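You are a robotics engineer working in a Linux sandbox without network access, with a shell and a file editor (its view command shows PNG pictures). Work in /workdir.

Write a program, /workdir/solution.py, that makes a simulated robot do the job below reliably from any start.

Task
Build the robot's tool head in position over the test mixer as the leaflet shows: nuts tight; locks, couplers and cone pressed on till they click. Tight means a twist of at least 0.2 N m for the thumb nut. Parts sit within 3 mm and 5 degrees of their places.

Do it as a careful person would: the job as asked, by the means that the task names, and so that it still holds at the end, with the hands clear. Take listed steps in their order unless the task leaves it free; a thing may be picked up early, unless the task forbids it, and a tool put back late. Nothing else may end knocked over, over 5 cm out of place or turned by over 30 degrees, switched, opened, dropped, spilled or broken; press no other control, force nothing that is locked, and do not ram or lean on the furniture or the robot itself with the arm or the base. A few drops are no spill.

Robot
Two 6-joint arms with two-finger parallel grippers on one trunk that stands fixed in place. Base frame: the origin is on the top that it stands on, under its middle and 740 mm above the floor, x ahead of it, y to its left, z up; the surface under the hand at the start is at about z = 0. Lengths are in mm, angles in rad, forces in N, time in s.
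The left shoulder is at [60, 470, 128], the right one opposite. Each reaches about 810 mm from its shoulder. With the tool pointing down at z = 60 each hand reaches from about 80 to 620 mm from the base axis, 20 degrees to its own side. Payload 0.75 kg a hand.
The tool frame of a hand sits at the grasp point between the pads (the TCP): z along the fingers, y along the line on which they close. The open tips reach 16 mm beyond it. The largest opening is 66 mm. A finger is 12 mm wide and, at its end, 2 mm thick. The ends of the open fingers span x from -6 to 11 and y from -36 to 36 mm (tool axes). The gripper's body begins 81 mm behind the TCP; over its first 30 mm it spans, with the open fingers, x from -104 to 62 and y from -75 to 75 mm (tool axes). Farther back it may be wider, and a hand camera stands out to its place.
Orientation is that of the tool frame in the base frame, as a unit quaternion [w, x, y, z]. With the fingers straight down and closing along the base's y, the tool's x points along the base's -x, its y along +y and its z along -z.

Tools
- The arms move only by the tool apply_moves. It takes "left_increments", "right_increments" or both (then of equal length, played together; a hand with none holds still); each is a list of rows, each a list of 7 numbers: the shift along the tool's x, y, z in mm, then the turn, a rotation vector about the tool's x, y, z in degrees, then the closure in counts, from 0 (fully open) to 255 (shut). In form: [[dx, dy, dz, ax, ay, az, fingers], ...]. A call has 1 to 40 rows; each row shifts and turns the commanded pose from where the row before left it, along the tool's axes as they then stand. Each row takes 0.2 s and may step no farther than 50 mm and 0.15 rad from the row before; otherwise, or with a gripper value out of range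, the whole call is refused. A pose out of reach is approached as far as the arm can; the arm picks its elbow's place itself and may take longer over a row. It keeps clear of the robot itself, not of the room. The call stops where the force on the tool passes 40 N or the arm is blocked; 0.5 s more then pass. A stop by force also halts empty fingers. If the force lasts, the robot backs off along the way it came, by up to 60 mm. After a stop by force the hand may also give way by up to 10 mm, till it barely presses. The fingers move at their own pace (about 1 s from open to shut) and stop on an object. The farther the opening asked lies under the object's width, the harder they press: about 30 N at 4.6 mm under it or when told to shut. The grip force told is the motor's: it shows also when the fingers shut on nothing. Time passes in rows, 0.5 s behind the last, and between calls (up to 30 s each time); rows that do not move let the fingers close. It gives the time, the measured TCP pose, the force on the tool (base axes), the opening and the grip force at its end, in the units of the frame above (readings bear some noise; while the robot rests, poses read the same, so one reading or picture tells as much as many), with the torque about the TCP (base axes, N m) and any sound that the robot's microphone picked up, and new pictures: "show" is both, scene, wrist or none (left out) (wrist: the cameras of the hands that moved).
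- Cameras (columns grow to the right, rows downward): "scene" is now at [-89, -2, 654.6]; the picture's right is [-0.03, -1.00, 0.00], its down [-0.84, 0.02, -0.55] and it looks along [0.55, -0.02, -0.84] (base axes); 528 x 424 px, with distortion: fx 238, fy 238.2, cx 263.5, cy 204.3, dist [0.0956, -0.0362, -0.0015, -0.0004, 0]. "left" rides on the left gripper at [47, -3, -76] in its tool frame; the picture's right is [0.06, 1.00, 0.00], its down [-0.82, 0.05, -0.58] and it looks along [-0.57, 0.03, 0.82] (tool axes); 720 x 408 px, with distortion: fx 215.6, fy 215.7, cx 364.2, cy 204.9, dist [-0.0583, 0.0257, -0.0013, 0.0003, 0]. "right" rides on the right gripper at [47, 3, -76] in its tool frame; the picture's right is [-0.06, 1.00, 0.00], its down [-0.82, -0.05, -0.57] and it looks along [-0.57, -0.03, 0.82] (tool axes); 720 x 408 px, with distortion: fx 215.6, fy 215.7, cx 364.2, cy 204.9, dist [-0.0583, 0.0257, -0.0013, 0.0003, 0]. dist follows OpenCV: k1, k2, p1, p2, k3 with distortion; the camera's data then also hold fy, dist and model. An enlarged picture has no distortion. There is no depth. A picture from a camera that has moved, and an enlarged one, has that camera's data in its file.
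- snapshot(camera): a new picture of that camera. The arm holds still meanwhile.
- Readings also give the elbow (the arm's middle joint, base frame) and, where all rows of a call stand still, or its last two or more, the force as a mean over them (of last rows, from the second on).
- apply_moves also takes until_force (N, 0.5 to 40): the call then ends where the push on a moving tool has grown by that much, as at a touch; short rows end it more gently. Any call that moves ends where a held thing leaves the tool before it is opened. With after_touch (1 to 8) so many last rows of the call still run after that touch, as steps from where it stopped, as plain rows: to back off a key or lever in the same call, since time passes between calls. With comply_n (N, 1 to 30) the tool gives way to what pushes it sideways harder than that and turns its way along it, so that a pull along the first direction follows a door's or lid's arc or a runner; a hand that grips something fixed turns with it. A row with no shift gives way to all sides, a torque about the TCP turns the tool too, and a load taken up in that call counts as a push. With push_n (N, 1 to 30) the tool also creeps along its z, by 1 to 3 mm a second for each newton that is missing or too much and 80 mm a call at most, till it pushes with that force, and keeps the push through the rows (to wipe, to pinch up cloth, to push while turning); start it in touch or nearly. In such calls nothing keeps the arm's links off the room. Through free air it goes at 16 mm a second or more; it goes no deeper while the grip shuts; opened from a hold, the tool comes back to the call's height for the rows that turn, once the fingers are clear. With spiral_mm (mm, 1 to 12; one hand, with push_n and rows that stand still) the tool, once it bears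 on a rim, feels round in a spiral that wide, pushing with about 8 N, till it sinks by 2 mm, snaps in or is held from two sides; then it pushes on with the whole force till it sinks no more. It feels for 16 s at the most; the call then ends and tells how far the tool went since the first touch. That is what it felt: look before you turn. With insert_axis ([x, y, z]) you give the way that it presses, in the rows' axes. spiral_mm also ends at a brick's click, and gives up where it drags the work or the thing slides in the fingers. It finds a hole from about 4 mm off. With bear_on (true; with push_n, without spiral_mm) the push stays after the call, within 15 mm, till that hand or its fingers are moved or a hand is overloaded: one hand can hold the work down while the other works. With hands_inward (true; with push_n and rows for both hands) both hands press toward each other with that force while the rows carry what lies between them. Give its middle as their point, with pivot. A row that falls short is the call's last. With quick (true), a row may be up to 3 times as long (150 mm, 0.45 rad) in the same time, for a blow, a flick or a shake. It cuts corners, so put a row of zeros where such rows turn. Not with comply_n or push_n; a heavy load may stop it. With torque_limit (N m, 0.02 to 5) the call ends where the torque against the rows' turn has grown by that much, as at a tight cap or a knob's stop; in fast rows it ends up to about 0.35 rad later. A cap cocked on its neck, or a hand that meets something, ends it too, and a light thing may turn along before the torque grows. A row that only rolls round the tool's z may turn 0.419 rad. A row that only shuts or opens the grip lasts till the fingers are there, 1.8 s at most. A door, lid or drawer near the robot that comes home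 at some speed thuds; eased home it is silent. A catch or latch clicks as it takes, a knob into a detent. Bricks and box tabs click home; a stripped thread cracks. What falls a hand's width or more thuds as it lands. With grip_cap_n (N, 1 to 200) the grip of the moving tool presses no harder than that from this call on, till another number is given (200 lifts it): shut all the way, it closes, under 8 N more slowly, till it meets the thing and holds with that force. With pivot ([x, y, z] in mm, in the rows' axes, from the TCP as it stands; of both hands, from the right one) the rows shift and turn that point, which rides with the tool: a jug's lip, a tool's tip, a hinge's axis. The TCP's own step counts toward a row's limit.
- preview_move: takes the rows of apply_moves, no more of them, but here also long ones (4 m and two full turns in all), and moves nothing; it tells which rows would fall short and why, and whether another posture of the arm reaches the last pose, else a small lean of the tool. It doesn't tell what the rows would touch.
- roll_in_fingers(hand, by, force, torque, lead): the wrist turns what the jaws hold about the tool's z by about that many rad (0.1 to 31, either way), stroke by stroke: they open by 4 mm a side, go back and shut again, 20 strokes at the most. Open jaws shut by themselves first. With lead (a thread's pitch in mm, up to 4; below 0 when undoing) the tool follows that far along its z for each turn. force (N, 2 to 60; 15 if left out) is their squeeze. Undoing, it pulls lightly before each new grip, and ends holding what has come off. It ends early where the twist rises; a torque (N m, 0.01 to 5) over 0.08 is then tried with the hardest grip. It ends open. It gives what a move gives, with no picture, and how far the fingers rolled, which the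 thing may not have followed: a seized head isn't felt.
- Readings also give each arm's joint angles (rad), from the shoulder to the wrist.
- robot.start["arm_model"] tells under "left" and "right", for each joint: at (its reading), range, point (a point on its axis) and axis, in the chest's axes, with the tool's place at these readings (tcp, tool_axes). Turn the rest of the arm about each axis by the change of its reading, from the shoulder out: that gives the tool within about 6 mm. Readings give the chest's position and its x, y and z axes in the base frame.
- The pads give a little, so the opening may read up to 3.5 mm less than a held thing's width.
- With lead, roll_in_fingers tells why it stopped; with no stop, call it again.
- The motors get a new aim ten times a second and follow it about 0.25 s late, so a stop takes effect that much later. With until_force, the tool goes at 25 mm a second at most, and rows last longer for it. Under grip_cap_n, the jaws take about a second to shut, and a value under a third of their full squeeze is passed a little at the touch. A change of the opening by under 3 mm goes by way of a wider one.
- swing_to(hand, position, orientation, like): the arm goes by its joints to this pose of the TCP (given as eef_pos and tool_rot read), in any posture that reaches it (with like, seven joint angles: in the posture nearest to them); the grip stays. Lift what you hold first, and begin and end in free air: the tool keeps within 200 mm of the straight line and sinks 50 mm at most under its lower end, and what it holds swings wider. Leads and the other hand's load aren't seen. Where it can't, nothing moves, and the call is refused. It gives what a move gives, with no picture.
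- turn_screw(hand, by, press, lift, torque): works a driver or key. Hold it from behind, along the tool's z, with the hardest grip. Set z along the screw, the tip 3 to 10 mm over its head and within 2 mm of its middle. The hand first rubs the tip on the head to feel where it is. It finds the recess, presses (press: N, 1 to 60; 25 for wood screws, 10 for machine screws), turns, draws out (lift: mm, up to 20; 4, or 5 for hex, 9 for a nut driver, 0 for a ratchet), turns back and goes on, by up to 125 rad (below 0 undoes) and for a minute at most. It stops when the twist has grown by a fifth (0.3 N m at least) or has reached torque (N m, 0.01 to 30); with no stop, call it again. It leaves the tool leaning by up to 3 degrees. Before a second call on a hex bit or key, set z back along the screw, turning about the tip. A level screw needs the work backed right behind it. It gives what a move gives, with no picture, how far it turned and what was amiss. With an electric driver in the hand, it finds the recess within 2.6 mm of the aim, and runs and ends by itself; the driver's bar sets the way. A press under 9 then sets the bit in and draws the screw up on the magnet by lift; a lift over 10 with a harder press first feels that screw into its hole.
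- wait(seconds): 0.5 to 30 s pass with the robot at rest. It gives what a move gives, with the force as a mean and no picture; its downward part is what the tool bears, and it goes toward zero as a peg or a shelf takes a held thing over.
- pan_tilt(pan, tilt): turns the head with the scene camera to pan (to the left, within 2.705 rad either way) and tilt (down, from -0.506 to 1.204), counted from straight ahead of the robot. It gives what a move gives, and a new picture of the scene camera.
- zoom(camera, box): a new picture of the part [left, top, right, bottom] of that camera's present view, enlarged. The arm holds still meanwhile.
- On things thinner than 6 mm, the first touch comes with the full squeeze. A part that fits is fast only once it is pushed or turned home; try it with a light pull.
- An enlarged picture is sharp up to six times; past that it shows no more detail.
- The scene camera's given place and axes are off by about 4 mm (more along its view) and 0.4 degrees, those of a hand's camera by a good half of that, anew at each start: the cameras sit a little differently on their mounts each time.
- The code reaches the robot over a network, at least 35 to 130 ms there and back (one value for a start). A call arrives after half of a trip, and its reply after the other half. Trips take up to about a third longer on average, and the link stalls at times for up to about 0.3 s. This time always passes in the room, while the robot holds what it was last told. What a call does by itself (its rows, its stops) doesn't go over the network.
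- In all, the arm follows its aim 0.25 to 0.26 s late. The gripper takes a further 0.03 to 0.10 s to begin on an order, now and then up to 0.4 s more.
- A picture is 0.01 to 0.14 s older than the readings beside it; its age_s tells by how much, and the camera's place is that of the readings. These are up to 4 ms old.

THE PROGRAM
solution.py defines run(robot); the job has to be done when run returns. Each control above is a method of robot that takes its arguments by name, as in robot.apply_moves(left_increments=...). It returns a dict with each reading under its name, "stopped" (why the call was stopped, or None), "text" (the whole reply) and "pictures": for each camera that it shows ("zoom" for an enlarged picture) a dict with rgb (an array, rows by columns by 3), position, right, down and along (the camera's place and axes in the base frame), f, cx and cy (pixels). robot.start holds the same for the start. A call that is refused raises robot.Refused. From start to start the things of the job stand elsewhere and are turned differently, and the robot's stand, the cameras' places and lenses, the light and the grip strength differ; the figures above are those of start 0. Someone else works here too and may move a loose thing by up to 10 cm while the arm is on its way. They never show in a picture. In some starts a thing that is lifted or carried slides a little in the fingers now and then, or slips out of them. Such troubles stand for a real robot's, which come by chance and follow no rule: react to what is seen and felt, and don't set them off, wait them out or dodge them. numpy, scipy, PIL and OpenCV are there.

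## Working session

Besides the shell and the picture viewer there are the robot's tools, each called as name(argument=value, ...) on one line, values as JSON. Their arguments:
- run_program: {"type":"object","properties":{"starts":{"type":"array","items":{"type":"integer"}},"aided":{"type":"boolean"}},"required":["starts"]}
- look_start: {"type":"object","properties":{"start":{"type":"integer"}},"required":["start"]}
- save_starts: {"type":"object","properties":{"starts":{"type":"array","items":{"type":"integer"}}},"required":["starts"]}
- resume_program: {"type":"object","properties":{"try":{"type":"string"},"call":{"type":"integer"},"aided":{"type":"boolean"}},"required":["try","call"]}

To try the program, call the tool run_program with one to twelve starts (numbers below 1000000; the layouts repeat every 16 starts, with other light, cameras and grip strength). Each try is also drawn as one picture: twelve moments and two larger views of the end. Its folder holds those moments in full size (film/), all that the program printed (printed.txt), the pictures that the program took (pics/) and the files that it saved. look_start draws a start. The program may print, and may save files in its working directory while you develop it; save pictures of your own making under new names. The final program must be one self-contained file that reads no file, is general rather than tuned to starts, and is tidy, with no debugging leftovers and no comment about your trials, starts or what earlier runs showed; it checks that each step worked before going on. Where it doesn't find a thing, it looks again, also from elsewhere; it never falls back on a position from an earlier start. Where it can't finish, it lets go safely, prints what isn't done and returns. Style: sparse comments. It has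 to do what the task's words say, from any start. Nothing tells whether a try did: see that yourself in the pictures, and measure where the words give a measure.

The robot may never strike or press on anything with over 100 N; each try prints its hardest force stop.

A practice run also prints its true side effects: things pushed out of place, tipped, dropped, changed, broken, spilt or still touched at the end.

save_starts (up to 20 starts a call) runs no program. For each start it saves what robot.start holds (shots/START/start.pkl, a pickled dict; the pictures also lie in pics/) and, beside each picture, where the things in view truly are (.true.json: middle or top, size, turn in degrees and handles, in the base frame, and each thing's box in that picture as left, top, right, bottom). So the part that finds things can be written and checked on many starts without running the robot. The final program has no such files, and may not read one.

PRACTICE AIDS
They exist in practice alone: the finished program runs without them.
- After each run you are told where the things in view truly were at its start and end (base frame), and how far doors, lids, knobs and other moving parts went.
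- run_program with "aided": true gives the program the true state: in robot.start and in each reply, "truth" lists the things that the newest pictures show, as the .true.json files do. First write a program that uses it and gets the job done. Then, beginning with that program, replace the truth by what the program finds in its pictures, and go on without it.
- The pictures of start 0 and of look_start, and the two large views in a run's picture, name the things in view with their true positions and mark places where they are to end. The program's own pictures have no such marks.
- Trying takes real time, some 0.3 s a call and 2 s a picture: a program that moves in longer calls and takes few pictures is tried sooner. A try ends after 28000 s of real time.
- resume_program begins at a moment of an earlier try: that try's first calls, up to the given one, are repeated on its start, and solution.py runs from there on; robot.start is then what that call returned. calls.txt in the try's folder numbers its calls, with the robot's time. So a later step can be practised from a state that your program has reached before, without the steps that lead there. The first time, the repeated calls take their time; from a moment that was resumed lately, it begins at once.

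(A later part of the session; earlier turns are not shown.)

```bash
cd /workdir; cat src/c_parts.py src/d_survey.py
```

```text
from b_vision import *  #dev


# ---------------------------------------------------------------- parts

# Paints as lightness, warmth and purpleness against the mat, with their tolerances.
YELLOW = (0.15, 1.75, -0.58), (0.25, 0.4, 0.18)
RED = (-0.33, 1.5, 0.55), (0.35, 0.4, 0.2)
BRASS = (-0.22, 1.55, -0.35), (0.25, 0.35, 0.15)
TAN = (-0.1, 1.1, -0.17), (0.35, 0.25, 0.1)
ORANGE = (-0.1, 1.7, 0.02), (0.3, 0.4, 0.2)
BLUE = (-0.05, -0.8, -0.05), (0.35, 0.35, 0.18)
BLACK = (-1.17, 0.28, 0.0), (0.3, 0.3, 0.18)
STEEL = (0.28, 0.38, 0.01), (0.22, 0.15, 0.1)
SLATE = (-0.37, 0.33, 0.01), (0.22, 0.13, 0.1)
CREAM = (0.52, 0.5, -0.02), (0.2, 0.17, 0.1)


class Kind:
    """A kind of part, in its own axes: x ahead, y along its length, z up from its foot.

    face: the size and height of its most telling painted face; ways: in how many turns about z it looks the
    same (0: round); width and tips: how wide it is where it is gripped, and how far down the fingertips go;
    entry: how far above its seat it first meets its mate; sunk: how deep it stands in the tray; weight in N;
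    falls: the turns about x and y, in degrees, in which it can come to lie.
    """

    def __init__(self, name, shape, face, paint, ways, width=0.0, tips=0.0, entry=0.0, sunk=0.0, weight=0.0,
                 fastens=None, falls=((0, 90), (0, 180))):
        self.name, self.shape, self.face, self.paint, self.ways = name, shape, face, paint, ways
        self.width, self.tips, self.entry, self.sunk = width, tips, entry, sunk
        self.weight, self.fastens = weight, fastens
        self.corners = np.vstack(list(hulls(shape)))
        self.height = self.corners[:, 2].max()
        self.radius = norm(self.corners[:, :2], axis=1).max()
        self.size, self.rests = max(self.radius, self.height / 2), [np.eye(4)]
        for turn in falls:
            T = pose(R=spin(np.radians([*turn, 0]))) @ pose((0, 0, -self.height / 2))
            self.rests.append(raised(T, -carry(T, self.corners)[:, 2].min()))


def screws(x, y, z):
    return [ring(i * x, j * y, d, z - dz) for i in SIDES for j in SIDES for d, dz in ((6.2, 0.3), (2.1, 0))]


POST_TOP, PIN_TOP, CUP_TOP, CUP_FLOOR = 94, 116.6, 48.4, 16
PINS, STUDS, SLOTS = 82, 48, 23.5
SENSOR_PORTS, AIR_PORTS = (21.5, 20), (-21.5, 20)

DOCK = Kind('dock', [
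    block(0, 0, 120, 220, 0, 10, 1), block(0, 0, 62, 64.4, 10, 15.3, 1), block(-43.6, 0, 25.4, 68, 9, 43.8, 1.5),
    rod(0, 0, 50.1, 16, CUP_TOP), ring(0, 0, 37.2, CUP_TOP), *screws(53, 103, 12.7),
    *(block(0, s * PINS, 40, 22, 10, POST_TOP, 1) for s in SIDES),
    *(rod(0, s * PINS, 8, POST_TOP, PIN_TOP, soft=2) for s in SIDES)], (120, 220, 10), SLATE, 1)
TRAY = Kind('tray', [
    block(0, 0, 120.4, 200.4, 0, 6, 1), block(0, 15, 90, 160, 6, 20), *screws(53, 93, 8)],
    (120, 200, 6), CREAM, 1)
VIAL = Kind('setting vial', [
    rod(0, 0, 31, 0, 36), rod(0, 0, 31, 36, 44), rod(0, 0, 31, 44, 53), rod(0, 0, 35, 53, 62, soft=1)],
    (35, 35, 62), YELLOW, 0, width=35, tips=50, entry=CUP_TOP - CUP_FLOOR, falls=((0, 87), (0, 180)))
PLATE = Kind('carrier plate', [
    block(0, 0, 52, 192, 0, 10), *(ring(0, s * PINS, 9.3, 10) for s in SIDES),
    *(rod(0, s * STUDS, 5.9, 10, 86, soft=1.5) for s in SIDES), *(patch(0, s * SLOTS, 9.8, 17.4, 9) for s in SIDES)],
    (52, 192, 10), STEEL, 2, width=52, tips=2, entry=PIN_TOP - POST_TOP, weight=2.7, falls=((0, 90), (0, 107)))
FINGER = Kind('gripper finger', [block(0, 0, 28, 14, 46, 57, 1), block(0, 0, 15.6, 7.7, 0, 46)],
              (28, 14, 57), TAN, 2, width=28, tips=48, entry=46, sunk=14, falls=((86, 0), (0, 82), (0, 180)))
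LOCK = Kind('dock lock', [rod(0, 0, 17.7, 0, 17.7, soft=1.3), ring(0, 0, 11, 0)],
            (18, 18, 18), RED, 0, width=18, tips=6, entry=PIN_TOP - POST_TOP - 10, fastens='click')
BODY = Kind('gripper body', [
    block(0, 0, 60, 120, 12.8, 34), patch(-30, 0, 23.8, 0, 70, 16),
    *(block(0, s * STUDS, 52.4, 24, 0, 12.8) for s in SIDES), *(ring(0, s * STUDS, 7.4, 34) for s in SIDES),
    *(ring(SENSOR_PORTS[0], s * SENSOR_PORTS[1], d, 34.4) for s in SIDES for d in (16.1, 12.6)),
    *(ring(AIR_PORTS[0], s * AIR_PORTS[1], d, 34.4) for s in SIDES for d in (12, 8.1))],
    (60, 120, 34), STEEL, 1, width=60, tips=21, entry=76, weight=3.4,
    falls=((0, 90), (0, -90), (90, 0), (-90, 0), (0, 180)))
SENSOR = Kind('finger sensor', [rod(0, 0, 14, 14, 32.6, soft=0.5), ring(0, 0, 7.3, 33.1), rod(0, 0, 11.8, 0, 14)],
              (14, 14, 33), ORANGE, 0, width=14, tips=21, entry=14, sunk=14)
COUPLER = Kind('air coupler', [
    rod(0, 0, 15, 8.2, 15.6, soft=0.5), rod(0, 0, 13.5, 15.6, 26.7, soft=1), ring(0, 0, 5.2, 27), rod(0, 0, 7, 0, 8.2)],
    (14, 14, 27), BLUE, 0, width=14, tips=17, entry=7.5, sunk=8, fastens='click')
SLEEVE = Kind('spacer sleeve', [rod(0, 0, 17.6, 0, 19.8), ring(0, 0, 7.5, 19.8), ring(0, 0, 7.5, 0)],
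              (18, 18, 20), BLACK, 0, width=18, tips=8, entry=42, falls=((0, 90),))
BAR = Kind('flange bar', [
    block(0, 0, 23.9, 123.9, 1.5, 7.5), *(ring(0, s * STUDS, 7.1, 8) for s in SIDES), rod(0, 0, 12, 8, 20, top=9.5)],
    (24, 124, 8), BLACK, 2, width=24, tips=1.5, entry=22, falls=((0, 90), (0, 120), (0, 180)))
NUT = Kind('thumb nut', [
    rod(0, 0, 25.9, 3.8, 13.6, soft=1), ring(0, 0, 6.4, 14), ring(0, 0, 24.5, 14),
    rod(0, 0, 13.8, 0, 4), ring(0, 0, 7, 0), ring(0, 0, 24.5, 3.6)],
    (25, 25, 14), BRASS, 0, width=26, tips=4, entry=14, fastens='thread')
CONE = Kind('changer cone', [
    rod(0, 0, 39.7, 0, 6), rod(0, 0, 40.3, 6, 10.2), rod(0, 0, 40, 10.2, 16.5), rod(0, 0, 21.5, 16.5, 32, top=15)],
    (40, 40, 16), STEEL, 0, width=40, tips=5, entry=12, fastens='click', falls=((0, 90), (0, 129)))
TRAY_TOP = 20
THREAD = 6.0


class Thing:
    def __init__(self, kind, T):
        self.kind, self.T = kind, T
        self.cov = spread((3, 3, 0), (0, 0, 1.5 if kind.ways or self.toppled else 0))
        self.caught, self.fast, self.thread, self.borne = kind.sunk, not kind.fastens, THREAD, 0.0

    @property
    def toppled(self):
        return tilt_of(self.T) > 40

    @property
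    def placed(self):
        return self.kind.shape, self.T

    @property
    def solids(self):
        return [carry(self.T, P) for P in hulls(self.kind.shape)]

    @property
    def middle(self):
        return carry(self.T, (0, 0, self.kind.height / 2))
from c_parts import *  #dev


# ---------------------------------------------------------------- finding things

MAT = np.log(np.float32([113, 140, 170]))


class TopView(Picture):
    """Pictures from one place, redrawn as if the camera looked straight down: a pixel is 1 mm of the table."""

    def __init__(self, pictures, low, high):
        eye = pictures[0].cam[:3, 3]
        self.low = np.array(low, int)
        x, y = np.mgrid[self.low[0]:int(high[0]), self.low[1]:int(high[1])]
        table = np.dstack([x, y, 0 * x])
        tone, seen = np.zeros((*x.shape, 3), np.float32), np.zeros(x.shape, bool)
        for pic in pictures:
            at = pic.project(table).astype(np.float32)
            valid = cv2.remap(np.pad(~pic.mask[2:-2, 2:-2], 2).astype(np.uint8), at, None, cv2.INTER_NEAREST) > 0
            tone[valid] = cv2.remap(pic.tone - pic.mat(), at, None, cv2.INTER_LINEAR)[valid]
            seen |= valid
        super().__init__(dict(rgb=np.uint8(np.clip(np.exp(tone + MAT) - 25, 0, 255)), position=eye, f=eye[2],
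                              cx=eye[1] - self.low[1], cy=eye[0] - self.low[0],
                              right=(0, 1, 0), down=(1, 0, 0), along=(0, 0, -1)))
        self.mask = cv2.dilate((~seen).astype(np.uint8), disc(2)) > 0
        colour = cv2.transform(tone, np.array([[1 / 3, 1 / 3, 1 / 3], [1, 0, -1], [0.5, -1, 0.5]]))
        self.colour = cv2.resize(colour, None, fx=0.5, fy=0.5, interpolation=cv2.INTER_AREA)
        light, warmth, purple = cv2.split(cv2.blur(colour, (3, 3)))
        self.bare = (light > -0.75) & (light < 0.3) & (np.abs(warmth) < 0.2) & (np.abs(purple) < 0.15)

    def painted(self, paint):
        """How like the paint each pixel is, at half size."""
        off = (((self.colour - np.float32(paint[0])) / np.float32(paint[1])) ** 2).sum(2)
        return np.exp(-off ** 2 / 12)

    def likely(self, kind, foot, like, within):
        """The poses in which the kind's face covers the most of its paint and has the least of it around."""
        sx, sy, z = kind.face
        grow = self.f / (self.f - foot - z) / 2
        n = int((kind.radius + 12) * grow)
        v, u = np.mgrid[-n:n + 1, -n:n + 1] / grow
        best, best_yaw = np.full(like.shape, -1, np.float32), np.zeros(like.shape)
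        for yaw in np.radians(np.arange(-90, 90, 9) if kind.ways else [0]):
            a, b = v * np.cos(yaw) + u * np.sin(yaw), u * np.cos(yaw) - v * np.sin(yaw)
            beyond = np.maximum(abs(a) - sx / 2, abs(b) - sy / 2) if kind.ways else np.hypot(a, b) - sx / 2
            inner, outer = beyond < 0, (beyond > 2) & (beyond < 9)
            score = cv2.filter2D(like, -1, np.float32(inner / inner.sum() - outer / outer.sum()))
            best_yaw[score > best] = np.degrees(yaw)
            best = np.maximum(best, score)
        peaks = np.argwhere((best == cv2.dilate(best, np.ones((13, 13)))) & (best > 0.15))
        found = [(self.on_level(2 * at[::-1] + 0.5, foot + z), best_yaw[tuple(at)], best[tuple(at)]) for at in peaks]
        found = sorted((f for f in found if within(f[0])), key=lambda f: -f[2])[:4]
        return [pose((*p[:2], foot), about_z(yaw)) for p, yaw, score in found if score > 0.65 * found[0][2]]

    def blots(self, kind, known, within):
        """Where there are patches of the kind's paint that no known thing accounts for, the likeliest first."""
        solids = [P for t in known for P in t.solids if t.kind.width or P[:, 2].max() > TRAY_TOP + 1]
        like = self.painted(kind.paint)
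        like = cv2.blur(like * cv2.resize(np.float32(~self.covered(solids, 2) & ~self.mask), like.shape[::-1]), (3, 3))
        count, labels, stats, centres = cv2.connectedComponentsWithStats(np.uint8(like > 0.4))
        area, face = 4 * stats[:, 4], kind.face[0] * kind.face[1]
        sized = [i for i in range(1, count) if 0.1 * face < area[i] < 4 * kind.radius * max(kind.height, 2 * kind.radius)]
        sized.sort(key=lambda i: -like[labels == i].mean() * min(1, area[i] / face) ** 0.5)
        places = [self.on_level(2 * centres[i] + 0.5, min(kind.face[0], 30) / 2) for i in sized]
        return [p for p in places if within(p)][:3]

    def find(self, kind, known, within, foot=0.0):
        """The pose of an upright part of this kind that is none of the known things, or None."""
        explained = self.covered([P for t in known for P in t.solids], 2) | self.mask
        taken = self.covered([P for t in known if t.kind is not TRAY for P in t.solids], 0) | self.mask
        like = self.painted(kind.paint)
        free = cv2.resize(np.float32(~taken), like.shape[::-1])
        sx, sy, z = kind.face
        face = next(hulls([block(0, 0, sx, sy, z, z) if kind.ways else rod(0, 0, sx, z, z)]))
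        best, least = None, 0.0
        for T in self.likely(kind, foot, like * free, within):
            for turn in (0, 180) if kind.ways == 1 else (0,):
                guess = T @ pose(R=about_z(turn))
                fit = Fit(self, [(kind.shape, guess)], [t.placed for t in known], guess,
                          spread((15, 15, 0), (0, 0, 6 if kind.ways else 0)), search=20, reach=4 if kind.ways else 2)
                thing = Thing(kind, fit.move @ guess)
                on_face = cv2.resize(np.float32(self.covered([carry(thing.T, face)], 0)), like.shape[::-1]) * free
                paint = (like * on_face).sum() / (on_face.sum() + 1)
                around = self.covered(thing.solids, 10) & ~self.covered(thing.solids, 4)
                alone = (self.bare | explained)[around].mean() if around.any() else 0
                DEV.log('   cand', kind.name, thing.T[:2, 3], yaw_of(thing.T), float(paint), fit.score, float(alone))  #dev
                merit = fit.score ** 2 * paint ** 0.5 * alone
                if fit.score > 0.5 and paint > 0.3 and alone > 0.55 and merit > least:
                    best, least = thing.T, merit
        return best

    def strangers(self, known):
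        """How high unknown things ahead may be over each pixel's place, by how far their images stretch."""
        other = ~self.bare & ~self.mask & ~self.covered([P for t in known for P in t.solids], 6)
        other = cv2.morphologyEx(other.astype(np.uint8), cv2.MORPH_OPEN, disc(3))
        other = cv2.morphologyEx(other, cv2.MORPH_CLOSE, disc(5))
        radii = np.arange(200, 1300)
        angles = np.radians(np.arange(-50, 50, 0.1))[:, None]
        at = np.dstack([self.c[0] + radii * np.sin(angles), self.c[1] + radii * np.cos(angles)])
        rays = cv2.remap(other, at.astype(np.float32), None, cv2.INTER_NEAREST) > 0
        end = np.minimum.accumulate(np.where(rays, radii[-1], radii)[:, ::-1], 1)[:, ::-1]
        tall = np.float32(rays * (self.f * (1 - radii / end) + 5))
        v, u = np.mgrid[:self.size[1], :self.size[0]] - self.c[::-1, None, None]
        at = np.dstack([np.hypot(u, v) - radii[0], (np.degrees(np.arctan2(u, v)) + 50) / 0.1])
        return cv2.remap(tall, at.astype(np.float32), None, cv2.INTER_NEAREST)


def ground(p, others):
    """The height of the highest flat top at a place."""
    return max([0.0] + [carry(T, c)[2] + h[2] for shape, T in others for kind, c, h, _ in shape
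                        if kind == 'block' and (abs(carry(inv(T), p) - c) < h)[:2].all()])


def lie_of(kind, point, pictures, others):
    """The pose, upright or fallen, in which a part near the point fits close pictures best, or None."""
    middle, size = (0, 0, kind.height / 2), kind.size
    painted = next(hulls([block(0, 0, 0.7 * kind.face[0], 0.7 * kind.face[1], kind.tips, kind.face[2])]))
    tops = [TopView([pic], point[:2] - 2 * size - 60, point[:2] + 2 * size + 60) for pic in pictures]
    likes = [cv2.resize(top.painted(kind.paint), top.size) for top in tops]

    def fitted(k, T, degrees):
        fit = Fit(pictures[k], [(kind.shape, T)], others, pose(carry(T, middle)), spread((20, 20, 2), degrees),
                  search=20 + 0.5 * size, reach=2 + 0.05 * size)
        on_paint = tops[k].covered([carry(fit.move @ T, painted)], 0)
        paint = likes[k][on_paint].sum() / (on_paint.sum() + 1)
        return max(0.0, fit.score - 0.45) * fit.count ** 0.5 * min(paint, 0.3), fit.score, k, fit.move @ T

    views, lies = range(len(pictures)), []
    for rest in kind.rests:
        yaws = range(0, 360, 12 if size > 50 else 20) if kind.ways or abs(rest[2, 2]) < 0.9 else (0,)
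        found = [fitted(k, pose((*point[:2], 0), about_z(yaw)) @ rest, (0, 0, 8)) for k in views for yaw in yaws]
        for *_, T in sorted(found, key=lambda f: -f[0])[:6]:
            lies.append((rest, [fitted(k, T, (1, 1, 3)) for k in views]))
    for rest in kind.rests: DEV.log('   lie', kind.name, *max(([f'{f[0]:.2f}/{f[1]:.2f}/{tilt_of(f[3]):.0f}' for f in fs] for r, fs in lies if r is rest), key=lambda x: sum(float(y[:4]) for y in x)))  #dev
    rest, fits = max(lies, key=lambda lie: sum(f[0] for f in lie[1]))
    fits = sorted((f for f in fits if f[0] > 0.3), key=lambda f: -f[0])
    if len(fits) < min(2, len(pictures)):
        return None

    def sighted(z):
        z += carry(rest, middle)[2]
        return np.array([pictures[k].on_level(pictures[k].project(carry(P, middle)), z) for _, _, k, P in fits])

    foot = ground(min(map(sighted, range(0, 60, 2)), key=lambda P: np.ptp(P, axis=0).sum()).mean(0), others)
    if np.ptp(sighted(foot), axis=0).max() > 15:
        return None
    return pose((*sighted(foot).mean(0)[:2], foot), about_z(yaw_of(fits[0][3] @ inv(rest)))) @ rest
```

```bash
cd /workdir; cat src/e_arm.py
```

```text
from d_survey import *  #dev


# ---------------------------------------------------------------- arms

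UPPER_ARM, FOREARM, HAND = 305.9, 300.0, 199.8
JOINT_LOW = np.array([-2.2, -1.7, 0.42, -1.4, 0.3, -2.95])
JOINT_HIGH = np.array([2.2, 1.18, 2.95, 1.4, 2.12, 2.95])
AXES = 2, 1, 1, 2, 1, 2
GIVE = np.array([0, 5, 5, 25, 25, 0]) * 1e-6
WIDEST = 66.0
HANG = np.array([0.5, 0.8, 0.8, 0.5, 0.5, 0.5])
DOWN = np.diag([-1.0, 1.0, -1.0])

# Sections of a finger (z; x from, to; y from, to beyond its tip's inner face) and of the rest of the hand.
FINGER_SECTIONS = (16, -1, 9.5, 0, 2), (-14, -12, 15.5, 3, 15.5), (-50, -31, 28, 4, 27), (-81, -31, 30, 4, 27)
HAND_BLOCKS = ((-22, 33, 75, -105, -81), (42, 62, 10, -100, -77), (-122, -22, 40, -150, -103),
               (-35, 45, 50, -235, -105))


def upright(yaw, lean):
    """The tool's axes when it points down and then leans toward yaw, its camera trailing."""
    return about_z(yaw) @ about_y(-lean) @ DOWN


def loft(a, b, step):
    """Points on the skin of the solid between two sections."""
    a, b = np.array(a, float), np.array(b, float)
    spans = abs(a[0] - b[0]), max(a[2] - a[1], b[2] - b[1]), max(a[4] - a[3], b[4] - b[3])
    grid = np.stack(np.meshgrid(*(np.linspace(0, 1, int(s / step) + 2) for s in spans)), -1).reshape(-1, 3)
    t, u, v = grid[(grid % 1 == 0).any(1)].T
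    z, x0, x1, y0, y1 = (a + np.outer(t, b - a)).T
    return np.c_[x0 + u * (x1 - x0), y0 + v * (y1 - y0), z]


def skin(shape, step=10):
    boxes = [(c - h, c + h) for kind, c, h, _ in shape if kind in ('block', 'rod')]
    return np.vstack([loft((a[2], a[0], b[0], a[1], b[1]), (b[2], a[0], b[0], a[1], b[1]), step) for a, b in boxes])


FINGER_PIECES = [loft(a, b, step) for a, b, step in zip(FINGER_SECTIONS, FINGER_SECTIONS[1:], (4, 7, 9))]
HAND_POINTS = np.vstack([loft((z0, x0, x1, -y, y), (z1, x0, x1, -y, y), 9 if z1 > -100 else 20)
                         for x0, x1, y, z0, z1 in HAND_BLOCKS])


def fingers(opening):
    return [(P + [0, opening / 2, 0]) * [1, s, 1] for s in SIDES for P in FINGER_PIECES]


def finger_edges(opening):
    edges = []
    for s in SIDES:
        front, back = np.array([[9.2, s * opening / 2, 16], [-0.7, s * opening / 2, 16]])
        outer = front + [0, s * 1.63, 0]
        edges += [wire(front, back), wire(outer, outer + [5.68, s * 13.73, -30]),
                  wire(back, back + [-10.77, s * 2.97, -30])]
    return edges


class Arm:
    """Moves a hand to true poses.

    error holds what lies between the readings and the truth: joint offsets, sag, the base's and the camera's
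    seat, and a rest that holds only near the present posture. A joint trails its command by an amount
    between two bounds, depending on which way it last went.
    """

    ERROR = np.r_[[0.03] * 6, 1e-5, 3e-5, 5e-5, 5e-5, 7, 7, 4, 0.003, 0.003, [0.8] * 3, [0.005] * 3,
                  [0.5] * 3, [0.003] * 3]

    def __init__(self, robot, side):
        self.robot, self.side = robot, side
        sign = 1 if side == 'left' else -1
        self.shoulder = np.array([60.0, sign * 470, 128])
        self.rest = pose((270, sign * 560, 290), DOWN)
        self.camera = Camera(robot, side)
        self.error, self.cov = np.zeros(len(self.ERROR)), np.diag(self.ERROR ** 2)
        self.error[6:8] = -1.5e-5, -4e-5
        self.trail = np.array([(-2.5, -8, -13, -2.5, -3, -1.5), (2, 5, 2, 2, 2, 2.5)]) / 1000
        self.q = self.load = self.grip = self.held = self.lost = None
        self.counts, self.calibrated = 0, False
        self.added, self.sounds, self.idle_twists = np.zeros(6), [], [0.06]
        self.note(robot.start)
        self.command = self.read
        self.mount = inv(self.read) @ Picture(robot.start['pictures'][side]).cam
        self.mount[:3, 3] = 47, -3 * sign, -76
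        self.given_mount = self.mount

    def links(self, q):
        """The frames of the six joints, the last one moved out to the TCP."""
        frames, T = [], pose(self.shoulder)
        for angle, axis, length in zip(q, AXES, (0, 0, UPPER_ARM, FOREARM, 0, HAND)):
            T = T @ pose((0, 0, length), spin(np.eye(3)[axis] * angle))
            frames.append(T)
        return frames

    def joints(self, T):
        wrist = T[:3, 3] - HAND * T[:3, 2] - self.shoulder
        bend = np.arccos(np.clip((wrist @ wrist - UPPER_ARM ** 2 - FOREARM ** 2) / (2 * UPPER_ARM * FOREARM), -1, 1))
        turn = np.arctan2(wrist[1], wrist[0])
        dip = np.arctan2(norm(wrist[:2]), wrist[2]) - np.arctan2(FOREARM * np.sin(bend), UPPER_ARM + FOREARM * np.cos(bend))
        M = (spin([0, 0, turn]) @ spin([0, dip + bend, 0])).T @ T[:3, :3]
        return np.array([turn, dip, bend, np.arctan2(M[1, 2], M[0, 2]), np.arccos(np.clip(M[2, 2], -1, 1)),
                         np.arctan2(M[2, 1], -M[2, 0])])

    def levers(self, q, along):
        """The levers on the joints of a weight on the tool's axis."""
        frames = self.links(q)
        axes = np.array([F[:3, axis] for F, axis in zip(frames, AXES)])
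        arms = carry(frames[5], (0, 0, along)) - np.array(frames)[:, :3, 3]
        return axes[:, 0] * arms[:, 1] - axes[:, 1] * arms[:, 0]

    def bent(self, q, error):
        return error[:6] + np.r_[0, error[6:10], 0] * self.levers(q, -90)

    def ends(self, error):
        base = pose(self.shoulder) @ twist(np.r_[error[10:15], 0]) @ pose(-self.shoulder)
        return base, twist(error[15:21] + error[21:])

    def truly(self, error):
        base, tip = self.ends(error)
        return base @ self.links(self.q + self.bent(self.q, error))[5] @ tip

    def readings_for(self, T):
        base, tip = self.ends(self.error)
        q = self.joints(inv(base) @ T @ inv(tip))
        return q - self.bent(q, self.error)

    def slack(self, T):
        """How far the nearest joint would be from its limit."""
        base, tip = self.ends(self.error)
        q = self.joints(inv(base) @ T @ inv(tip))
        if q[2] < 0.05:
            return -1.0
        q = q - self.error[:6]
        return min((q - JOINT_LOW).min(), (JOINT_HIGH - q).min())

    def overreach(self, T):
        """By how many degrees the tool has to lean outward for its point to be within reach."""
        base, tip = self.ends(self.error)
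        wrist = carry(inv(base) @ T @ inv(tip), (0, 0, -HAND)) - self.shoulder
        span = (UPPER_ARM + FOREARM) * np.cos((JOINT_LOW[2] + self.error[2] + 0.07) / 2)
        return max(0.0, norm(wrist) - span) / 2.7

    def within_reach(self, T):
        out = T[:2, 3] - self.shoulder[:2]
        lean = np.radians(min(25, self.overreach(T)))
        return pose(T[:3, 3], spin(np.array([out[1], -out[0], 0]) / norm(out) * lean) @ T[:3, :3])

    def note(self, reply):
        w, x, y, z = reply[self.side + '_tool_rot']
        self.reply, self.opening = reply, reply[self.side + '_gripper_width']
        self.force = np.array(reply[self.side + '_wrist_force'])
        self.sounds += re.findall(r'\w+', ' '.join(re.findall(r'heard:(.*)', reply['text'])))
        self.note_pose(pose(reply[self.side + '_eef_pos'], Rotation.from_quat([x, y, z, w]).as_matrix()))

    def note_pose(self, read):
        self.read, q = read, self.joints(read)
        if self.q is not None:
            keep = np.r_[np.ones(21), np.full(6, 0.97 * np.exp(-norm(q - self.q) / 0.6))]
            self.error = self.error * keep
            self.cov = self.cov * np.outer(keep, keep) + np.diag((1 - keep ** 2) * self.ERROR ** 2)
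        self.q = q
        self.tool = self.truly(self.error)

    @property
    def part(self):
        return self.tool @ self.held

    @property
    def weight(self):
        return self.load.kind.weight if self.load else 0.0

    @property
    def twist(self):
        """The torque with which the last joint turns the tool, its friction included."""
        return float(-self.read[:3, 2] @ self.reply[self.side + '_wrist_torque'])

    def swing(self, T):
        p, (x, y, z, w) = T[:3, 3].round(1), Rotation.from_matrix(T[:3, :3]).as_quat().round(3).tolist()
        self.note(self.robot.swing_to(hand=self.side, position=p.tolist(), orientation=[w, x, y, z]))
        self.command, self.added = pose(p, Rotation.from_quat([x, y, z, w]).as_matrix()), np.zeros(6)

    def restart(self):
        """After a stop the robot counts from the measured pose, and adds the arm's sag by itself."""
        self.command, self.added = self.read, self.bounds(self.q, 0).mean(0)

    def regain(self):
        if self.added.any():
            self.swing(self.links(self.joints(self.command) + self.added)[5])

    def took(self, reply):
        """Notes a reply, and tells whether the call went as it was asked."""
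        self.note(reply)
        stopped, short = reply['stopped'], 'out of reach' in reply['text']
        if stopped or short:
            self.restart()
        DEV.reply(self, reply)  #dev
        if self.load and (self.opening < self.grip.width - 8 or stopped and 'left the' in stopped):
            self.lost, self.load = self.load.kind, None
            raise Trouble(f'the {self.lost.name} slipped from the fingers')
        return not (stopped or short)

    def send(self, commands, **how):
        rows = []
        for T in commands:
            step = twist_of(inv(self.command) @ T)
            shift, turn = step[:3].round(1), np.degrees(step[3:]).round(2)  # the robot's own resolution
            rows.append([*shift.tolist(), *turn.tolist(), self.counts])
            self.command = self.command @ pose(shift, spin(np.radians(turn)))
        return self.took(self.robot.apply_moves(**{self.side + '_increments': rows}, **how))

    def go(self, *goals, step=24.0, touching=False, **how):
        """Goes straight from one pose to the next, and tells whether it got through without a stop."""
        q, last = self.q, self.tool
        lead, commands, command = self.joints(self.command) + self.added - q, [], self.command
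        for goal in map(self.within_reach, goals):
            if self.slack(goal) < -0.08:
                raise Trouble(f'a pose is beyond the {self.side} arm')
            n = int(max(norm(goal[:3, 3] - last[:3, 3]) / step, norm(turn_of(inv(last) @ goal)) / 0.1)) + 1
            for i in range(n):
                ahead = self.readings_for(between(last, goal, (i + 1) / n))
                lead, q = np.clip(lead + 15 * (ahead - q), *self.bounds(ahead, self.weight)), ahead
                aim = self.links(q + lead - self.added)[5]
                gap = twist_of(inv(command) @ aim)
                parts = int(max(norm(gap[:3]) / 48, norm(gap[3:]) / 0.145)) + 1
                commands += [between(command, aim, (k + 1) / parts) for k in range(parts)]
                command = aim
            last = goal
        commands.append(command)
        for i in range(0, len(commands), 40):
            if not self.send(commands[i:i + 40], **how):
                return False
        if not touching:
            self.learn_trail(lead, q + lead - self.q)
        DEV.went(self, goals[-1], lead, q)  #dev
        return True

    def bounds(self, q, weight):
        reach = UPPER_ARM * np.sin(q[1]) + FOREARM * np.sin(q[1] + q[2])
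        return self.trail - np.outer((8.7e-5, 1.7e-5), np.eye(6)[1]) * reach + weight * GIVE * self.levers(q, 15)

    def learn_trail(self, lead, seen):
        low, high = self.bounds(self.q, self.weight)
        share = (lead - low) / (high - low)
        heavy = np.array([0, 1, 1, 0, 0, 0])
        rates = np.where(heavy, 0.35 * np.array([share < 0.1, share > 0.9]), 0.2)
        self.trail = self.trail + rates * np.clip(seen - lead, -0.01, 0.01)
        self.trail[0] = np.minimum(self.trail[0], self.trail[1] - 0.003)

    def move(self, *goals, **how):
        if not self.go(*goals, **how):
            raise Trouble(f'the {self.side} arm was held up: {self.reply["stopped"] or "out of reach"}')

    def miss(self, goal, points):
        """How far points of the tool are from where the goal has them: sideways at most, and upward."""
        off = np.atleast_2d(carry(self.tool, points) - carry(goal, points))
        return norm(off[:, :2], axis=1).max(), off[:, 2].mean()

    def settle(self, goal, points, within, tries=5):
        """Comes down to the pose, till the given points of the tool are that near their places sideways."""
        for attempt in range(tries + 5):
            aside, high = self.miss(goal, points)
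            most = (within * (1 + 0.15 * attempt), 2) if attempt < tries else (within + 2, 3.5)
            if aside < most[0] and abs(high) < most[1]:
                return
            self.move(*([raised(goal, 4)] if high < 3 else []), goal, step=8)
        raise Trouble(f'the {self.side} hand does not get to its place')

    def hanging(self):
        """The joint commands with which the arm neither pushes nor pulls where it is."""
        low, high = self.bounds(self.q, 0)
        return self.q + low + HANG * (high - low) - self.added

    def relax(self):
        goal = self.links(self.hanging())[5]
        self.send([between(self.command, goal, share) for share in (0.4, 0.7, 1)])

    def roll(self, angle, pivot, **how):
        """Turns the tool about a line along its z, and tells whether it got through.

        Shoulder and elbow hang meanwhile, or their friction would pull on what the hand screws down.
        """
        q = self.joints(self.command)
        q[1:3] = self.hanging()[1:3]
        n = int(abs(angle) / 0.14) + 1
        turns = [pose(pivot, spin([0, 0, angle * i / n])) @ pose(-pivot) for i in range(n + 1)]
        return self.send([self.links(q)[5] @ turn for turn in turns], **how)

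    def open_to(self, opening, **how):
        counts = int(round(255 * (1 - np.clip(opening, 0, WIDEST) / WIDEST)))
        if counts != self.counts:
            self.counts = counts
            self.send([self.command], **how)

    def points(self, T, opening, load=None):
        """Points on the hand, on the underside of the forearm and on a load, with the tool at T."""
        elbow, wrist = (F[:3, 3] for F in self.links(self.joints(T))[2:4])
        forearm = np.linspace(elbow, wrist, 20)[:, None] + [(i, j, -35) for i in (-20, 0, 20) for j in (-20, 0, 20)]
        own = np.vstack([*fingers(opening), HAND_POINTS, *([] if load is None else [load])])
        return np.vstack([carry(T, own), forearm.reshape(-1, 3)])

    def picture(self, points=None):
        pic = self.camera.take(None if points is None else carry(inv(self.tool @ self.mount), points))
        self.note_pose(pic.cam @ inv(self.given_mount))
        pic.cam = self.tool @ self.mount
        pic.mask = pic.covered([carry(self.tool, P[P[:, 2] > -62]) for P in fingers(self.opening)], 0.012 * pic.f)
        return pic

    def find_fingers(self, opening):
        """Measures where the camera sits from where it sees the fingertips."""
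        self.open_to(opening)
        edges = finger_edges(self.opening)
        pic = self.camera.take(carry(inv(self.mount), [(5, s * (self.opening / 2 + 18), 10) for s in SIDES]))
        pic.cam = self.mount
        fit = Fit(pic, [(edges, np.eye(4))], [], np.eye(4), spread(3, 0), search=7)
        DEV.fit('fingers', pic, fit, [(edges, np.eye(4))], [])  #dev
        if fit.score > 0.6:
            self.mount = inv(fit.move) @ self.mount
        return fit.score > 0.6

    def observe(self, pic, things, others, loose=None, least=0.45, trusted=0.0):
        """Lays things on a picture of this hand's camera, and corrects the arm's model and a loose thing by it.

        A fit that scores less than trusted is tried again without regard to the model.
        """
        frame, placed, cov = pose(things[0].middle), [t.placed for t in things], self.cov
        pic.cam = self.tool @ self.mount

        def seeming(error):
            return inv(frame) @ self.tool @ inv(self.truly(error)) @ frame

        A = np.array([twist_of(seeming(self.error + d)) / d.sum() for d in np.diag(self.ERROR / 100)]).T
        own = loose.cov if loose else np.zeros((6, 6))
        prior = A @ cov @ A.T + own
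        sd, size = np.sqrt(np.diag(prior)), things[0].kind.radius
        guesses = [np.eye(6)[5] * sd[5] * k for k in ((0, -1.3, 1.3) if sd[5] * size > 3 else (0,))]
        fit = Fit(pic, placed, others, frame, prior, search=3 + 3 * sd[:3].max(),
                  reach=np.clip(1.5 * sd[3:].max() * size, 1.5, 8), guesses=guesses)
        if fit.score < trusted:
            guesses = [fit.x + (0, 0, 0, a, b, 0) for a, b in ((0, 0), (0.05, 0), (-0.05, 0), (0, 0.05), (0, -0.05))]
            free = Fit(pic, placed, others, frame, spread(25, 5), search=10, reach=4, guesses=guesses)
            if free.score > max(0.6, fit.score + 0.05) and free.count > 150:
                for doubt in 0.001 * 3.0 ** np.arange(7):
                    if free.x @ inv(prior + free.cov) @ free.x > 12:
                        cov = self.cov + doubt * np.diag(self.ERROR ** 2)
                        prior = A @ cov @ A.T + own
                fit = Fit(pic, placed, others, frame, prior, reach=0.5, guesses=[free.x])
        DEV.fit(things[0].kind.name, pic, fit, placed, others)  #dev
        if fit.score < least or fit.x @ inv(prior) @ fit.x > 80:
            return False
        gain, own_gain = cov @ A.T @ inv(prior), own @ inv(prior)
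        error, shift = self.error, np.zeros(6)
        for _ in range(3):
            rest = twist_of(twist(fit.x) @ inv(seeming(error) @ twist(shift)))
            error, shift = error + gain @ rest, shift + own_gain @ rest
        self.error, self.cov = error, cov - gain @ (prior - fit.cov) @ gain.T
        self.tool = self.truly(error)
        pic.cam = self.tool @ self.mount
        if loose:
            loose.T = frame @ twist(shift) @ inv(frame) @ loose.T
            loose.cov = own - 0.8 * own_gain @ (prior - fit.cov) @ own_gain.T
        return True
```

```bash
cd /workdir; cat src/f_plan.py src/g_table.py
```

```text
from e_arm import *  #dev


# ---------------------------------------------------------------- planning

ROOM_LOW, ROOM_HIGH = np.array([-200, -800]), np.array([900, 800])
MARGINS = 2, 5, 9, 20
TRAVEL, HEADROOM = 3, 15
LEANS = 0, 10, 20, 30, 40, -15, -30
STEEP_LEANS = 0, 20, 45, 50, 55, -20, -35, -40
PAD = np.array([3.0, 0, 12])
ALIKE = np.array([30, 30, 30, 0.2, 0.2, 0.5])
ROBOT_PARTS = [rod(0, 0, 100, 0, 30), rod(0, 0, 64, 0, 700),
               *(part for s in SIDES for part in (rod(60, s * 470, 200, 0, 85), rod(60, s * 470, 144, 0, 180)))]


# The tool's pose in a part's axes, the part's width there, and how far it stands over the fingertips.
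Grip = namedtuple('Grip', 'T width over')
Hold = namedtuple('Hold', 'cost arm grip at')
Carry = namedtuple('Carry', 'cost arm grip start end')
NO_WAY = Carry(np.inf, None, None, None, None)


class Room:
    """Height maps of all that stands on the table, widened by each of the margins."""

    def __init__(self, strangers, solids):
        self.maps = []
        solids = sorted([*solids, *hulls(ROBOT_PARTS)], key=lambda P: P[:, 2].max())
        for margin, unknown in zip(MARGINS, strangers):
            heights = np.zeros(unknown.shape, np.float32)
            for P in solids:
                hull = cv2.convexHull((P[:, :2] - ROOM_LOW)[:, ::-1].round().astype(np.int32))
                cv2.fillConvexPoly(heights, hull, P[:, 2].max())
                cv2.polylines(heights, [hull], True, P[:, 2].max(), 2 * margin)
            self.maps.append(np.maximum(heights, unknown))

    def under(self, level, P):
        x, y = np.clip((P[:, :2] - ROOM_LOW).round().astype(int), 0, ROOM_HIGH - ROOM_LOW - 1).T
        return self.maps[level][x, y]

    def lift(self, P, level=TRAVEL):
        """How far the points have to be raised to pass safely over everything."""
        return max(0.0, (self.under(level, P) + HEADROOM - P[:, 2]).max())

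    def blocks(self, P):
        return (self.under(0, P) > P[:, 2] + 3).sum() > 5

    def roominess(self, P):
        """How many of the margins the points keep; the lowest of them may come close to what is below."""
        rise = 0.25 * (P[:, 2] - P[:, 2].min())
        for level, margin in enumerate(MARGINS):
            if (self.under(level, P) + np.minimum(margin, rise) - 0.5 > P[:, 2]).any():
                return level
        return len(MARGINS)


def turns(kind):
    return [pose(R=about_z(a)) for a in np.arange(0, 360, 360 / kind.ways if kind.ways else 15)]


def tips_at(W, z):
    return raised(W, z - carry(W, FINGER_PIECES[0])[:, 2].min())


def grips(kind):
    """Ways to hold an upright part."""
    pad = PAD * [0.2, 1, 1] if kind.fastens == 'thread' else PAD
    own = cKDTree(skin(kind.shape, 4))
    for lean in LEANS:
        for yaw in ((0,), (90, -90), (90,))[kind.ways]:
            G = tips_at(pose(R=upright(yaw, lean)) @ pose(-pad), kind.tips)
            if own.query(carry(G, HAND_POINTS))[0].min() > 6:
                yield Grip(G, kind.width, kind.face[2] - kind.tips)


def peg_grips():
    """Ways to hold the bar by its peg."""
    return [Grip(tips_at(pose(R=upright(yaw, lean)) @ pose(-PAD), 9.5), 11.5, BAR.height - 9.5)
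            for lean in LEANS for yaw in range(0, 180, 20)]


def side_grips(kind, T):
    """Ways to hold a fallen part so that it can be turned about the line on which the fingers close."""
    centre, heights = carry(T, (0, 0, (kind.tips + kind.face[2]) / 2)), carry(T, kind.corners)[:, 2]
    for axis, width in enumerate(kind.face[:2]) if kind.ways else [(1, kind.width)]:
        yaw = np.degrees(np.arctan2(T[1, axis], T[0, axis]))
        for side, lean in product(SIDES, STEEP_LEANS) if abs(T[2, axis]) < 0.2 and width < WIDEST else ():
            W = pose(centre, upright(yaw + 90 * side, lean)) @ pose(-PAD)
            tips = max(heights.min() + 1.5, carry(W, FINGER_PIECES[0])[:, 2].min())
            yield Grip(inv(T) @ tips_at(W, tips), width, heights.max() - tips)


def pokes(kind):
    """Poses of the tool that put the shut fingertips on a round part's top."""
    return [Grip(pose((-0.15 * kind.face[0] * np.sign(lean), 0, kind.height), upright(0, lean)) @ pose((-4, 0, -16.5)), 0, 0)
            for lean in LEANS]


def opening_for(grip):
    return min(WIDEST, grip.width + 11) if grip.width else 0


def from_base(arm, P):
    """How far the points are from where the robot stops short of its own base."""
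    low = P[P[:, 2] < 90]
    return (norm(low[:, :2] - arm.shoulder[:2], axis=1) - 116 + 0.5 * np.maximum(25 - low[:, 2], 0)).min(initial=99)


def above(arm, T, height):
    """The pose from which the hand comes down to T; it slants in where the arm's base is near."""
    out = T[:3, 3] - arm.shoulder
    slope = 0.5 * np.clip((175 - norm(out[:2])) / 25, 0, 1) * (T[2, 3] < 60)
    return pose(np.r_[slope * min(height, 60) * out[:2] / norm(out[:2]), height]) @ T


def posture_cost(arm, T):
    slack = arm.slack(T)
    q = arm.joints(T)
    return 10 * max(0, 0.3 - slack) + 3 * max(0, 1 - q[2]) + 0.25 * abs(q[5]) if slack > 0.03 else np.inf


def beside(arm, room, T, opening, load):
    """The nearest pose beside T from which the hand can rise over everything, or None."""
    P = arm.points(T, opening, load)
    for far in (20, 45):
        for a in np.radians(np.arange(0, 360, 45)):
            shift = far * np.array([np.cos(a), np.sin(a), 0])
            S = pose(shift) @ T
            if (arm.overreach(raised(S, room.lift(P + shift))) < 10 and arm.slack(S) > 0
                    and all(room.lift(P + share * shift, 0) < HEADROOM - 5 for share in (0.25, 0.5, 0.75, 1))):
                return S
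    return None


def room_cost(arm, room, T, opening, load, rise):
    """How awkward a pose is to come down to and to leave, or infinity."""
    P = arm.points(T, opening)
    roomy, base = room.roominess(P), from_base(arm, P)
    if not roomy or base < -3:
        return np.inf
    lift = room.lift(arm.points(T, opening, load)) if base > 25 else 80
    if arm.overreach(raised(T, lift)) > 15 and beside(arm, room, raised(T, rise), opening, load) is not None:
        lift, roomy = rise, 1
    top = above(arm, T, max(rise + 20, lift))
    low, high = arm.overreach(above(arm, T, rise)), arm.overreach(top)
    if low > 3 or high > 15 or arm.slack(arm.within_reach(top)) < 0:
        return np.inf
    if base <= 25 and not room.roominess(arm.points(above(arm, T, 30), opening)):
        return np.inf
    return (0, 4, 1.5, 0.5, 0)[roomy] + 2 * low + high / 3 + max(0, 20 - base) / 3


def hold(arm, room, kind, T, grip, rise, leaning=0.2, banned=()):
    """The best way to hold a part with this grip where it stands at T; at is the part's pose for it."""
    G, opening, load = grip.T, opening_for(grip), carry(inv(grip.T), skin(kind.shape))
    options = [P for P in (T @ turn for turn in turns(kind)) if abs((P @ G)[2, 1]) < 0.2 and (P @ G)[2, 2] < -0.5]
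    costs = [posture_cost(arm, P @ G) + leaning * ((180 - tilt_of(P @ G)) / 15) ** 2
             + sum(4 for B in banned if norm(twist_of(inv(B) @ P @ G) / ALIKE) < 1) for P in options]
    best = Hold(np.inf, arm, grip, None)
    for i in np.argsort(costs):
        if costs[i] < best.cost:
            cost = costs[i] + room_cost(arm, room, options[i] @ G, opening, load, rise)
            if cost < best.cost:
                best = Hold(cost, arm, grip, options[i])
    return best


def cheapest(ways):
    return min(ways, key=lambda way: way.cost, default=NO_WAY)


def best_carry(starts, ends):
    return cheapest(Carry(a.cost + b.cost, a.arm, a.grip, a.at, b.at) for a, b in zip(starts, ends))


def route(arm, room, goal):
    """Poses that lead the hand and its load over everything to the goal."""
    load = carry(arm.held, skin(arm.load.kind.shape)) if arm.load else None
    ends = arm.tool, goal

    def clear_of_tall(T):
        hemmed = arm.overreach(raised(T, room.lift(arm.points(T, arm.opening, load)))) > 15
        S = beside(arm, room, T, arm.opening, load) if hemmed else None
        return T if S is None else S

    start, goal = map(clear_of_tall, ends)
    qa, qb = arm.joints(start), arm.joints(goal)
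    n = int(max(norm(goal[:3, 3] - start[:3, 3]) / 20, np.abs(qb - qa).max() / 0.085)) + 2
    shares = np.linspace(0, 1, n)

    def lift_for(T):
        lift = room.lift(arm.points(T, arm.opening, load))
        if arm.overreach(raised(T, lift)):
            lift += room.lift(arm.points(arm.within_reach(raised(T, lift)), arm.opening, load))
        return lift

    best = None
    for bow, ahead in (0, 0), (-50, 0), (50, 0), (50, 1), (-110, 0), (110, 0), (110, 1), (-110, 1), (-180, 0):
        poses = []
        for s in shares:
            p = start[:3, 3] + s * (goal[:3, 3] - start[:3, 3])
            out = np.eye(3)[0] if ahead else (p - arm.shoulder) * [1, 1, 0]
            poses.append(pose(p + bow * np.sin(np.pi * s) * out / norm(out), arm.links(qa + s * (qb - qa))[5][:3, :3]))
        z = np.array([T[2, 3] for T in poses])
        need = z + [lift_for(T) for T in poses]
        need = np.array([need[max(0, i - 1):i + 2].max() if 0 < i < n - 1 else need[i] for i in range(n)])
        need = np.minimum(np.maximum.accumulate(need), np.maximum.accumulate(need[::-1])[::-1])
        poses = [raised(T, dz) for T, dz in zip(poses, need - z)]
        near = min(norm(T[:2, 3] - arm.shoulder[:2]) for T in poses[1:])
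        cost = need.max() + 0.2 * abs(bow) + 3 * max(0, 170 - near) + 3 * max(map(arm.overreach, poses))
        if min(arm.slack(arm.within_reach(T)) for T in poses) > -0.06 and (best is None or cost < best[0]):
            best = cost, poses
        if best and best[0] < max(need[0], need[-1]) + 20 + 0.2 * abs(bow):
            break
    if best is None:
        raise Trouble(f'the {arm.side} arm finds no free way')
    poses = [ends[0], *([] if start is ends[0] else [start]), *best[1], goal, *([] if goal is ends[1] else [ends[1]])]
    legs = np.diff([T[:3, 3] for T in poses], axis=0)
    legs /= norm(legs, axis=1, keepdims=True) + 1e-6
    sharp = np.r_[norm(np.diff(legs, axis=0), axis=1) > 0.8, False]
    return [T for T, corner in zip(poses[1:], sharp) for _ in range(1 + corner)]
from f_plan import *  #dev


# ---------------------------------------------------------------- the table

WANTED = (FINGER, FINGER, SENSOR, SENSOR, COUPLER, COUPLER, PLATE, BODY, BAR, VIAL, CONE, LOCK, LOCK, NUT, NUT,
          SLEEVE, SLEEVE)
TABLE_LOW, TABLE_HIGH = np.array([0, -720]), np.array([700, 720])


def on_table(p, far=620):
    return 20 < p[0] < far and abs(p[1]) < 660 and norm([p[0] - 60, abs(p[1]) - 470]) > 108 and norm(p[:2]) > 60


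class Table:
    """What stands where. The dock, as it is first seen, anchors all other places."""

    def __init__(self, robot):
        self.robot, self.head = robot, Camera(robot, 'scene')
        self.dock = self.tray = self.overview = self.strangers = None
        self.loose, self.built, self.seen, self.fallen = [], [], [], set()
        self.gazes = cycle([(0.0, 1.0), (0.08, 1.05), (-0.08, 0.95)])

    @property
    def surveyed(self):
        return self.strangers is not None

    @property
    def assembly(self):
        return [self.dock, *self.built]

    @property
    def things(self):
        return [t for t in (self.dock, self.tray, *self.built, *self.loose) if t]

    def missing(self):
        kinds = list(WANTED)
        for thing in self.loose + self.built:
            kinds.remove(thing.kind)
        return kinds

    def room(self, *without):
        return Room(self.strangers, [P for t in self.things if t not in without for P in t.solids])

    def around(self, p, *without):
        return [t.placed for t in self.things if t not in without and norm(t.T[:2, 3] - p[:2]) < 150 + t.kind.radius]

    def others(self, *without):
        return self.around(without[0].T[:3, 3], *without)

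    def add_missing(self, pictures, low, high):
        """Looks in the pictures for upright parts whose places are not known, and gives the view from above."""
        top = TopView(pictures, np.maximum(low, TABLE_LOW), np.minimum(high, TABLE_HIGH))
        tray = self.tray.T[:2, 3]
        over_tray = TopView(pictures, tray - 180, tray + 180)
        for kind in [kind for kind in self.missing() if kind not in self.fallen]:
            T = None
            if kind.sunk:
                T = over_tray.find(kind, self.things, lambda p: norm(p[:2] - tray) < 110, TRAY_TOP - kind.sunk)
            if T is None:
                T = top.find(kind, self.things, on_table)
            if T is not None:
                self.loose.append(Thing(kind, T))
                DEV.say('found', kind.name, T[:3, 3], yaw_of(T))  #dev
        return top

    def survey(self):
        """Finds the things with the head's camera; the arms have to be out of its view."""
        pan, tilt = next(self.gazes)
        self.robot.pan_tilt(pan=pan, tilt=tilt)
        whole = self.head.take()
        tiles = [carry(inv(whole.cam), cube((270, y, 0), np.array([190, 120, 0]))) for y in (-380, 380, 0)]
        pictures = [whole, *(self.head.take(tile) for tile in tiles)]
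        if not self.tray:
            top = TopView(pictures, TABLE_LOW, TABLE_HIGH)
            self.dock = self.dock or self.fixture(top, DOCK)
            self.tray = self.fixture(top, TRAY)
        before, self.loose = self.loose, [t for t in self.loose if t.T[2, 3] > TRAY_TOP]
        self.add_missing(pictures, TABLE_LOW, TABLE_HIGH)
        for old in [t for t in before if t not in self.loose]:
            same = [t for t in self.loose if t.kind is old.kind and norm(t.T[:3, 3] - old.T[:3, 3]) < 7]
            if same:
                self.loose.remove(same[0])
            if same or old.kind in self.missing():
                self.loose.append(old)
        self.overview, self.seen = TopView(pictures, ROOM_LOW, ROOM_HIGH), []
        self.map_strangers()

    def map_strangers(self):
        self.seen += [Thing(t.kind, t.T) for t in self.things]
        unknown = self.overview.strangers(self.seen)
        self.strangers = [cv2.dilate(unknown, np.ones((2 * margin + 1,) * 2)) for margin in MARGINS]

    def fixture(self, top, kind):
        T = top.find(kind, self.things, on_table)
        if T is None:
            raise Trouble(f'the {kind.name} is not to be seen')
        DEV.say('found', kind.name, T[:3, 3], yaw_of(T))  #dev
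        return Thing(kind, T)

    @staticmethod
    def spots(room, kind, arms, rest=np.eye(4)):
        """Free places to set a part down, those first that the arms reach best."""
        foot = skin(kind.shape)
        yaws = range(0, 360, 45) if abs(rest[2, 2]) < 0.9 or kind.ways == 1 else range(0, 180, 45) if kind.ways else (0,)
        places = [pose((x, y, 0), about_z(yaw)) @ rest for x in range(110, 440, 25) for y in range(-400, 401, 25) for yaw in yaws]
        free = [T for T in places if not room.under(TRAVEL, carry(T, foot)).any()]
        return sorted(free, key=lambda T: max(abs(norm(T[:2, 3] - arm.shoulder[:2]) - 330) for arm in arms)
                      + max(0, 165 - norm(T[:2, 3])))

    def spot_for(self, arm):
        """A free place for the part in this hand."""
        kind, room = arm.load.kind, self.room()
        for rest in kind.rests:
            for spot in self.spots(room, kind, [arm], rest):
                put = hold(arm, room, kind, spot, arm.grip._replace(T=inv(arm.held)), 40, 0)
                if put.cost < 5:
                    return put.at
        raise Trouble(f'there is no room for the {kind.name}')

    def plan(self, arms, thing, seat, banned):
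        """The cheapest way to carry an upright thing to its seat, or else to a free spot from where it gets there."""
        kind, room = thing.kind, self.room(thing)

        def holds(T, choices, rise=40, leaning=0.2):
            return [hold(arm, room, kind, T, grip, rise, leaning, banned) for arm, grip in choices]

        choices = firsts = list(product(arms, grips(kind)))
        picks = holds(thing.T, choices, max(40, thing.caught + 6))
        puts = holds(seat, choices, kind.entry + 4, 200 if kind.fastens == 'thread' else 0.8)
        best = best_carry(picks, puts)
        DEV.log('  plan', kind.name, 'picks', np.array([h.cost for h in picks]), 'puts', np.array([h.cost for h in puts]))  #dev
        if kind is BAR and cheapest(picks).cost > 8:
            more = sorted(holds(thing.T, product(arms, peg_grips())), key=lambda h: h.cost)[:8]
            picks, firsts = picks + more, choices + [(h.arm, h.grip) for h in more]
        first, second = cheapest(picks), cheapest(puts)
        least = first.cost + second.cost + 3
        if best.cost > least + 1:
            for spot in self.spots(room, kind, [first.arm, second.arm])[:40]:
                stops = holds(spot, firsts)
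                leg = best_carry(picks, stops)
                best = cheapest([best, leg._replace(cost=leg.cost + best_carry(stops, puts).cost + 3)])
                if best.cost < least + 1:
                    break
        return best

    def plan_turn(self, arms, thing, banned):
        """The cheapest way to stand a fallen thing up, or else to lay it where that can be done."""
        kind, room = thing.kind, self.room(thing)

        def picks_at(T):
            picks = [hold(arm, room, kind, T, grip, 40, 0.05, banned) for arm, grip in product(arms, side_grips(kind, T))]
            return [h for h in picks if h.cost < np.inf]

        def carry_to(spot, picks):
            return best_carry(picks, [hold(h.arm, room, kind, spot, h.grip, 40, 0.05, banned) for h in picks])

        picks = picks_at(thing.T)
        if not picks:
            return NO_WAY
        arm = cheapest(picks).arm
        stands = [T for one in arms for T in self.spots(room, kind, [one])[:24:4]]
        best = cheapest(carry_to(T, picks) for T in stands)
        lies = [T for rest in kind.rests if abs(rest[2, 2]) < 0.2 for T in self.spots(room, kind, [arm], rest)[:200:3]]
        for spot in lies:
            if best.cost < 9:
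                break
            leg = carry_to(spot, picks)
            if leg.cost + 4 < best.cost and (seconds := picks_at(leg.end)):
                rest_of_way = cheapest(carry_to(T, seconds) for T in stands[::3])
                best = cheapest([best, leg._replace(cost=leg.cost + rest_of_way.cost + 3)])
        return best
```

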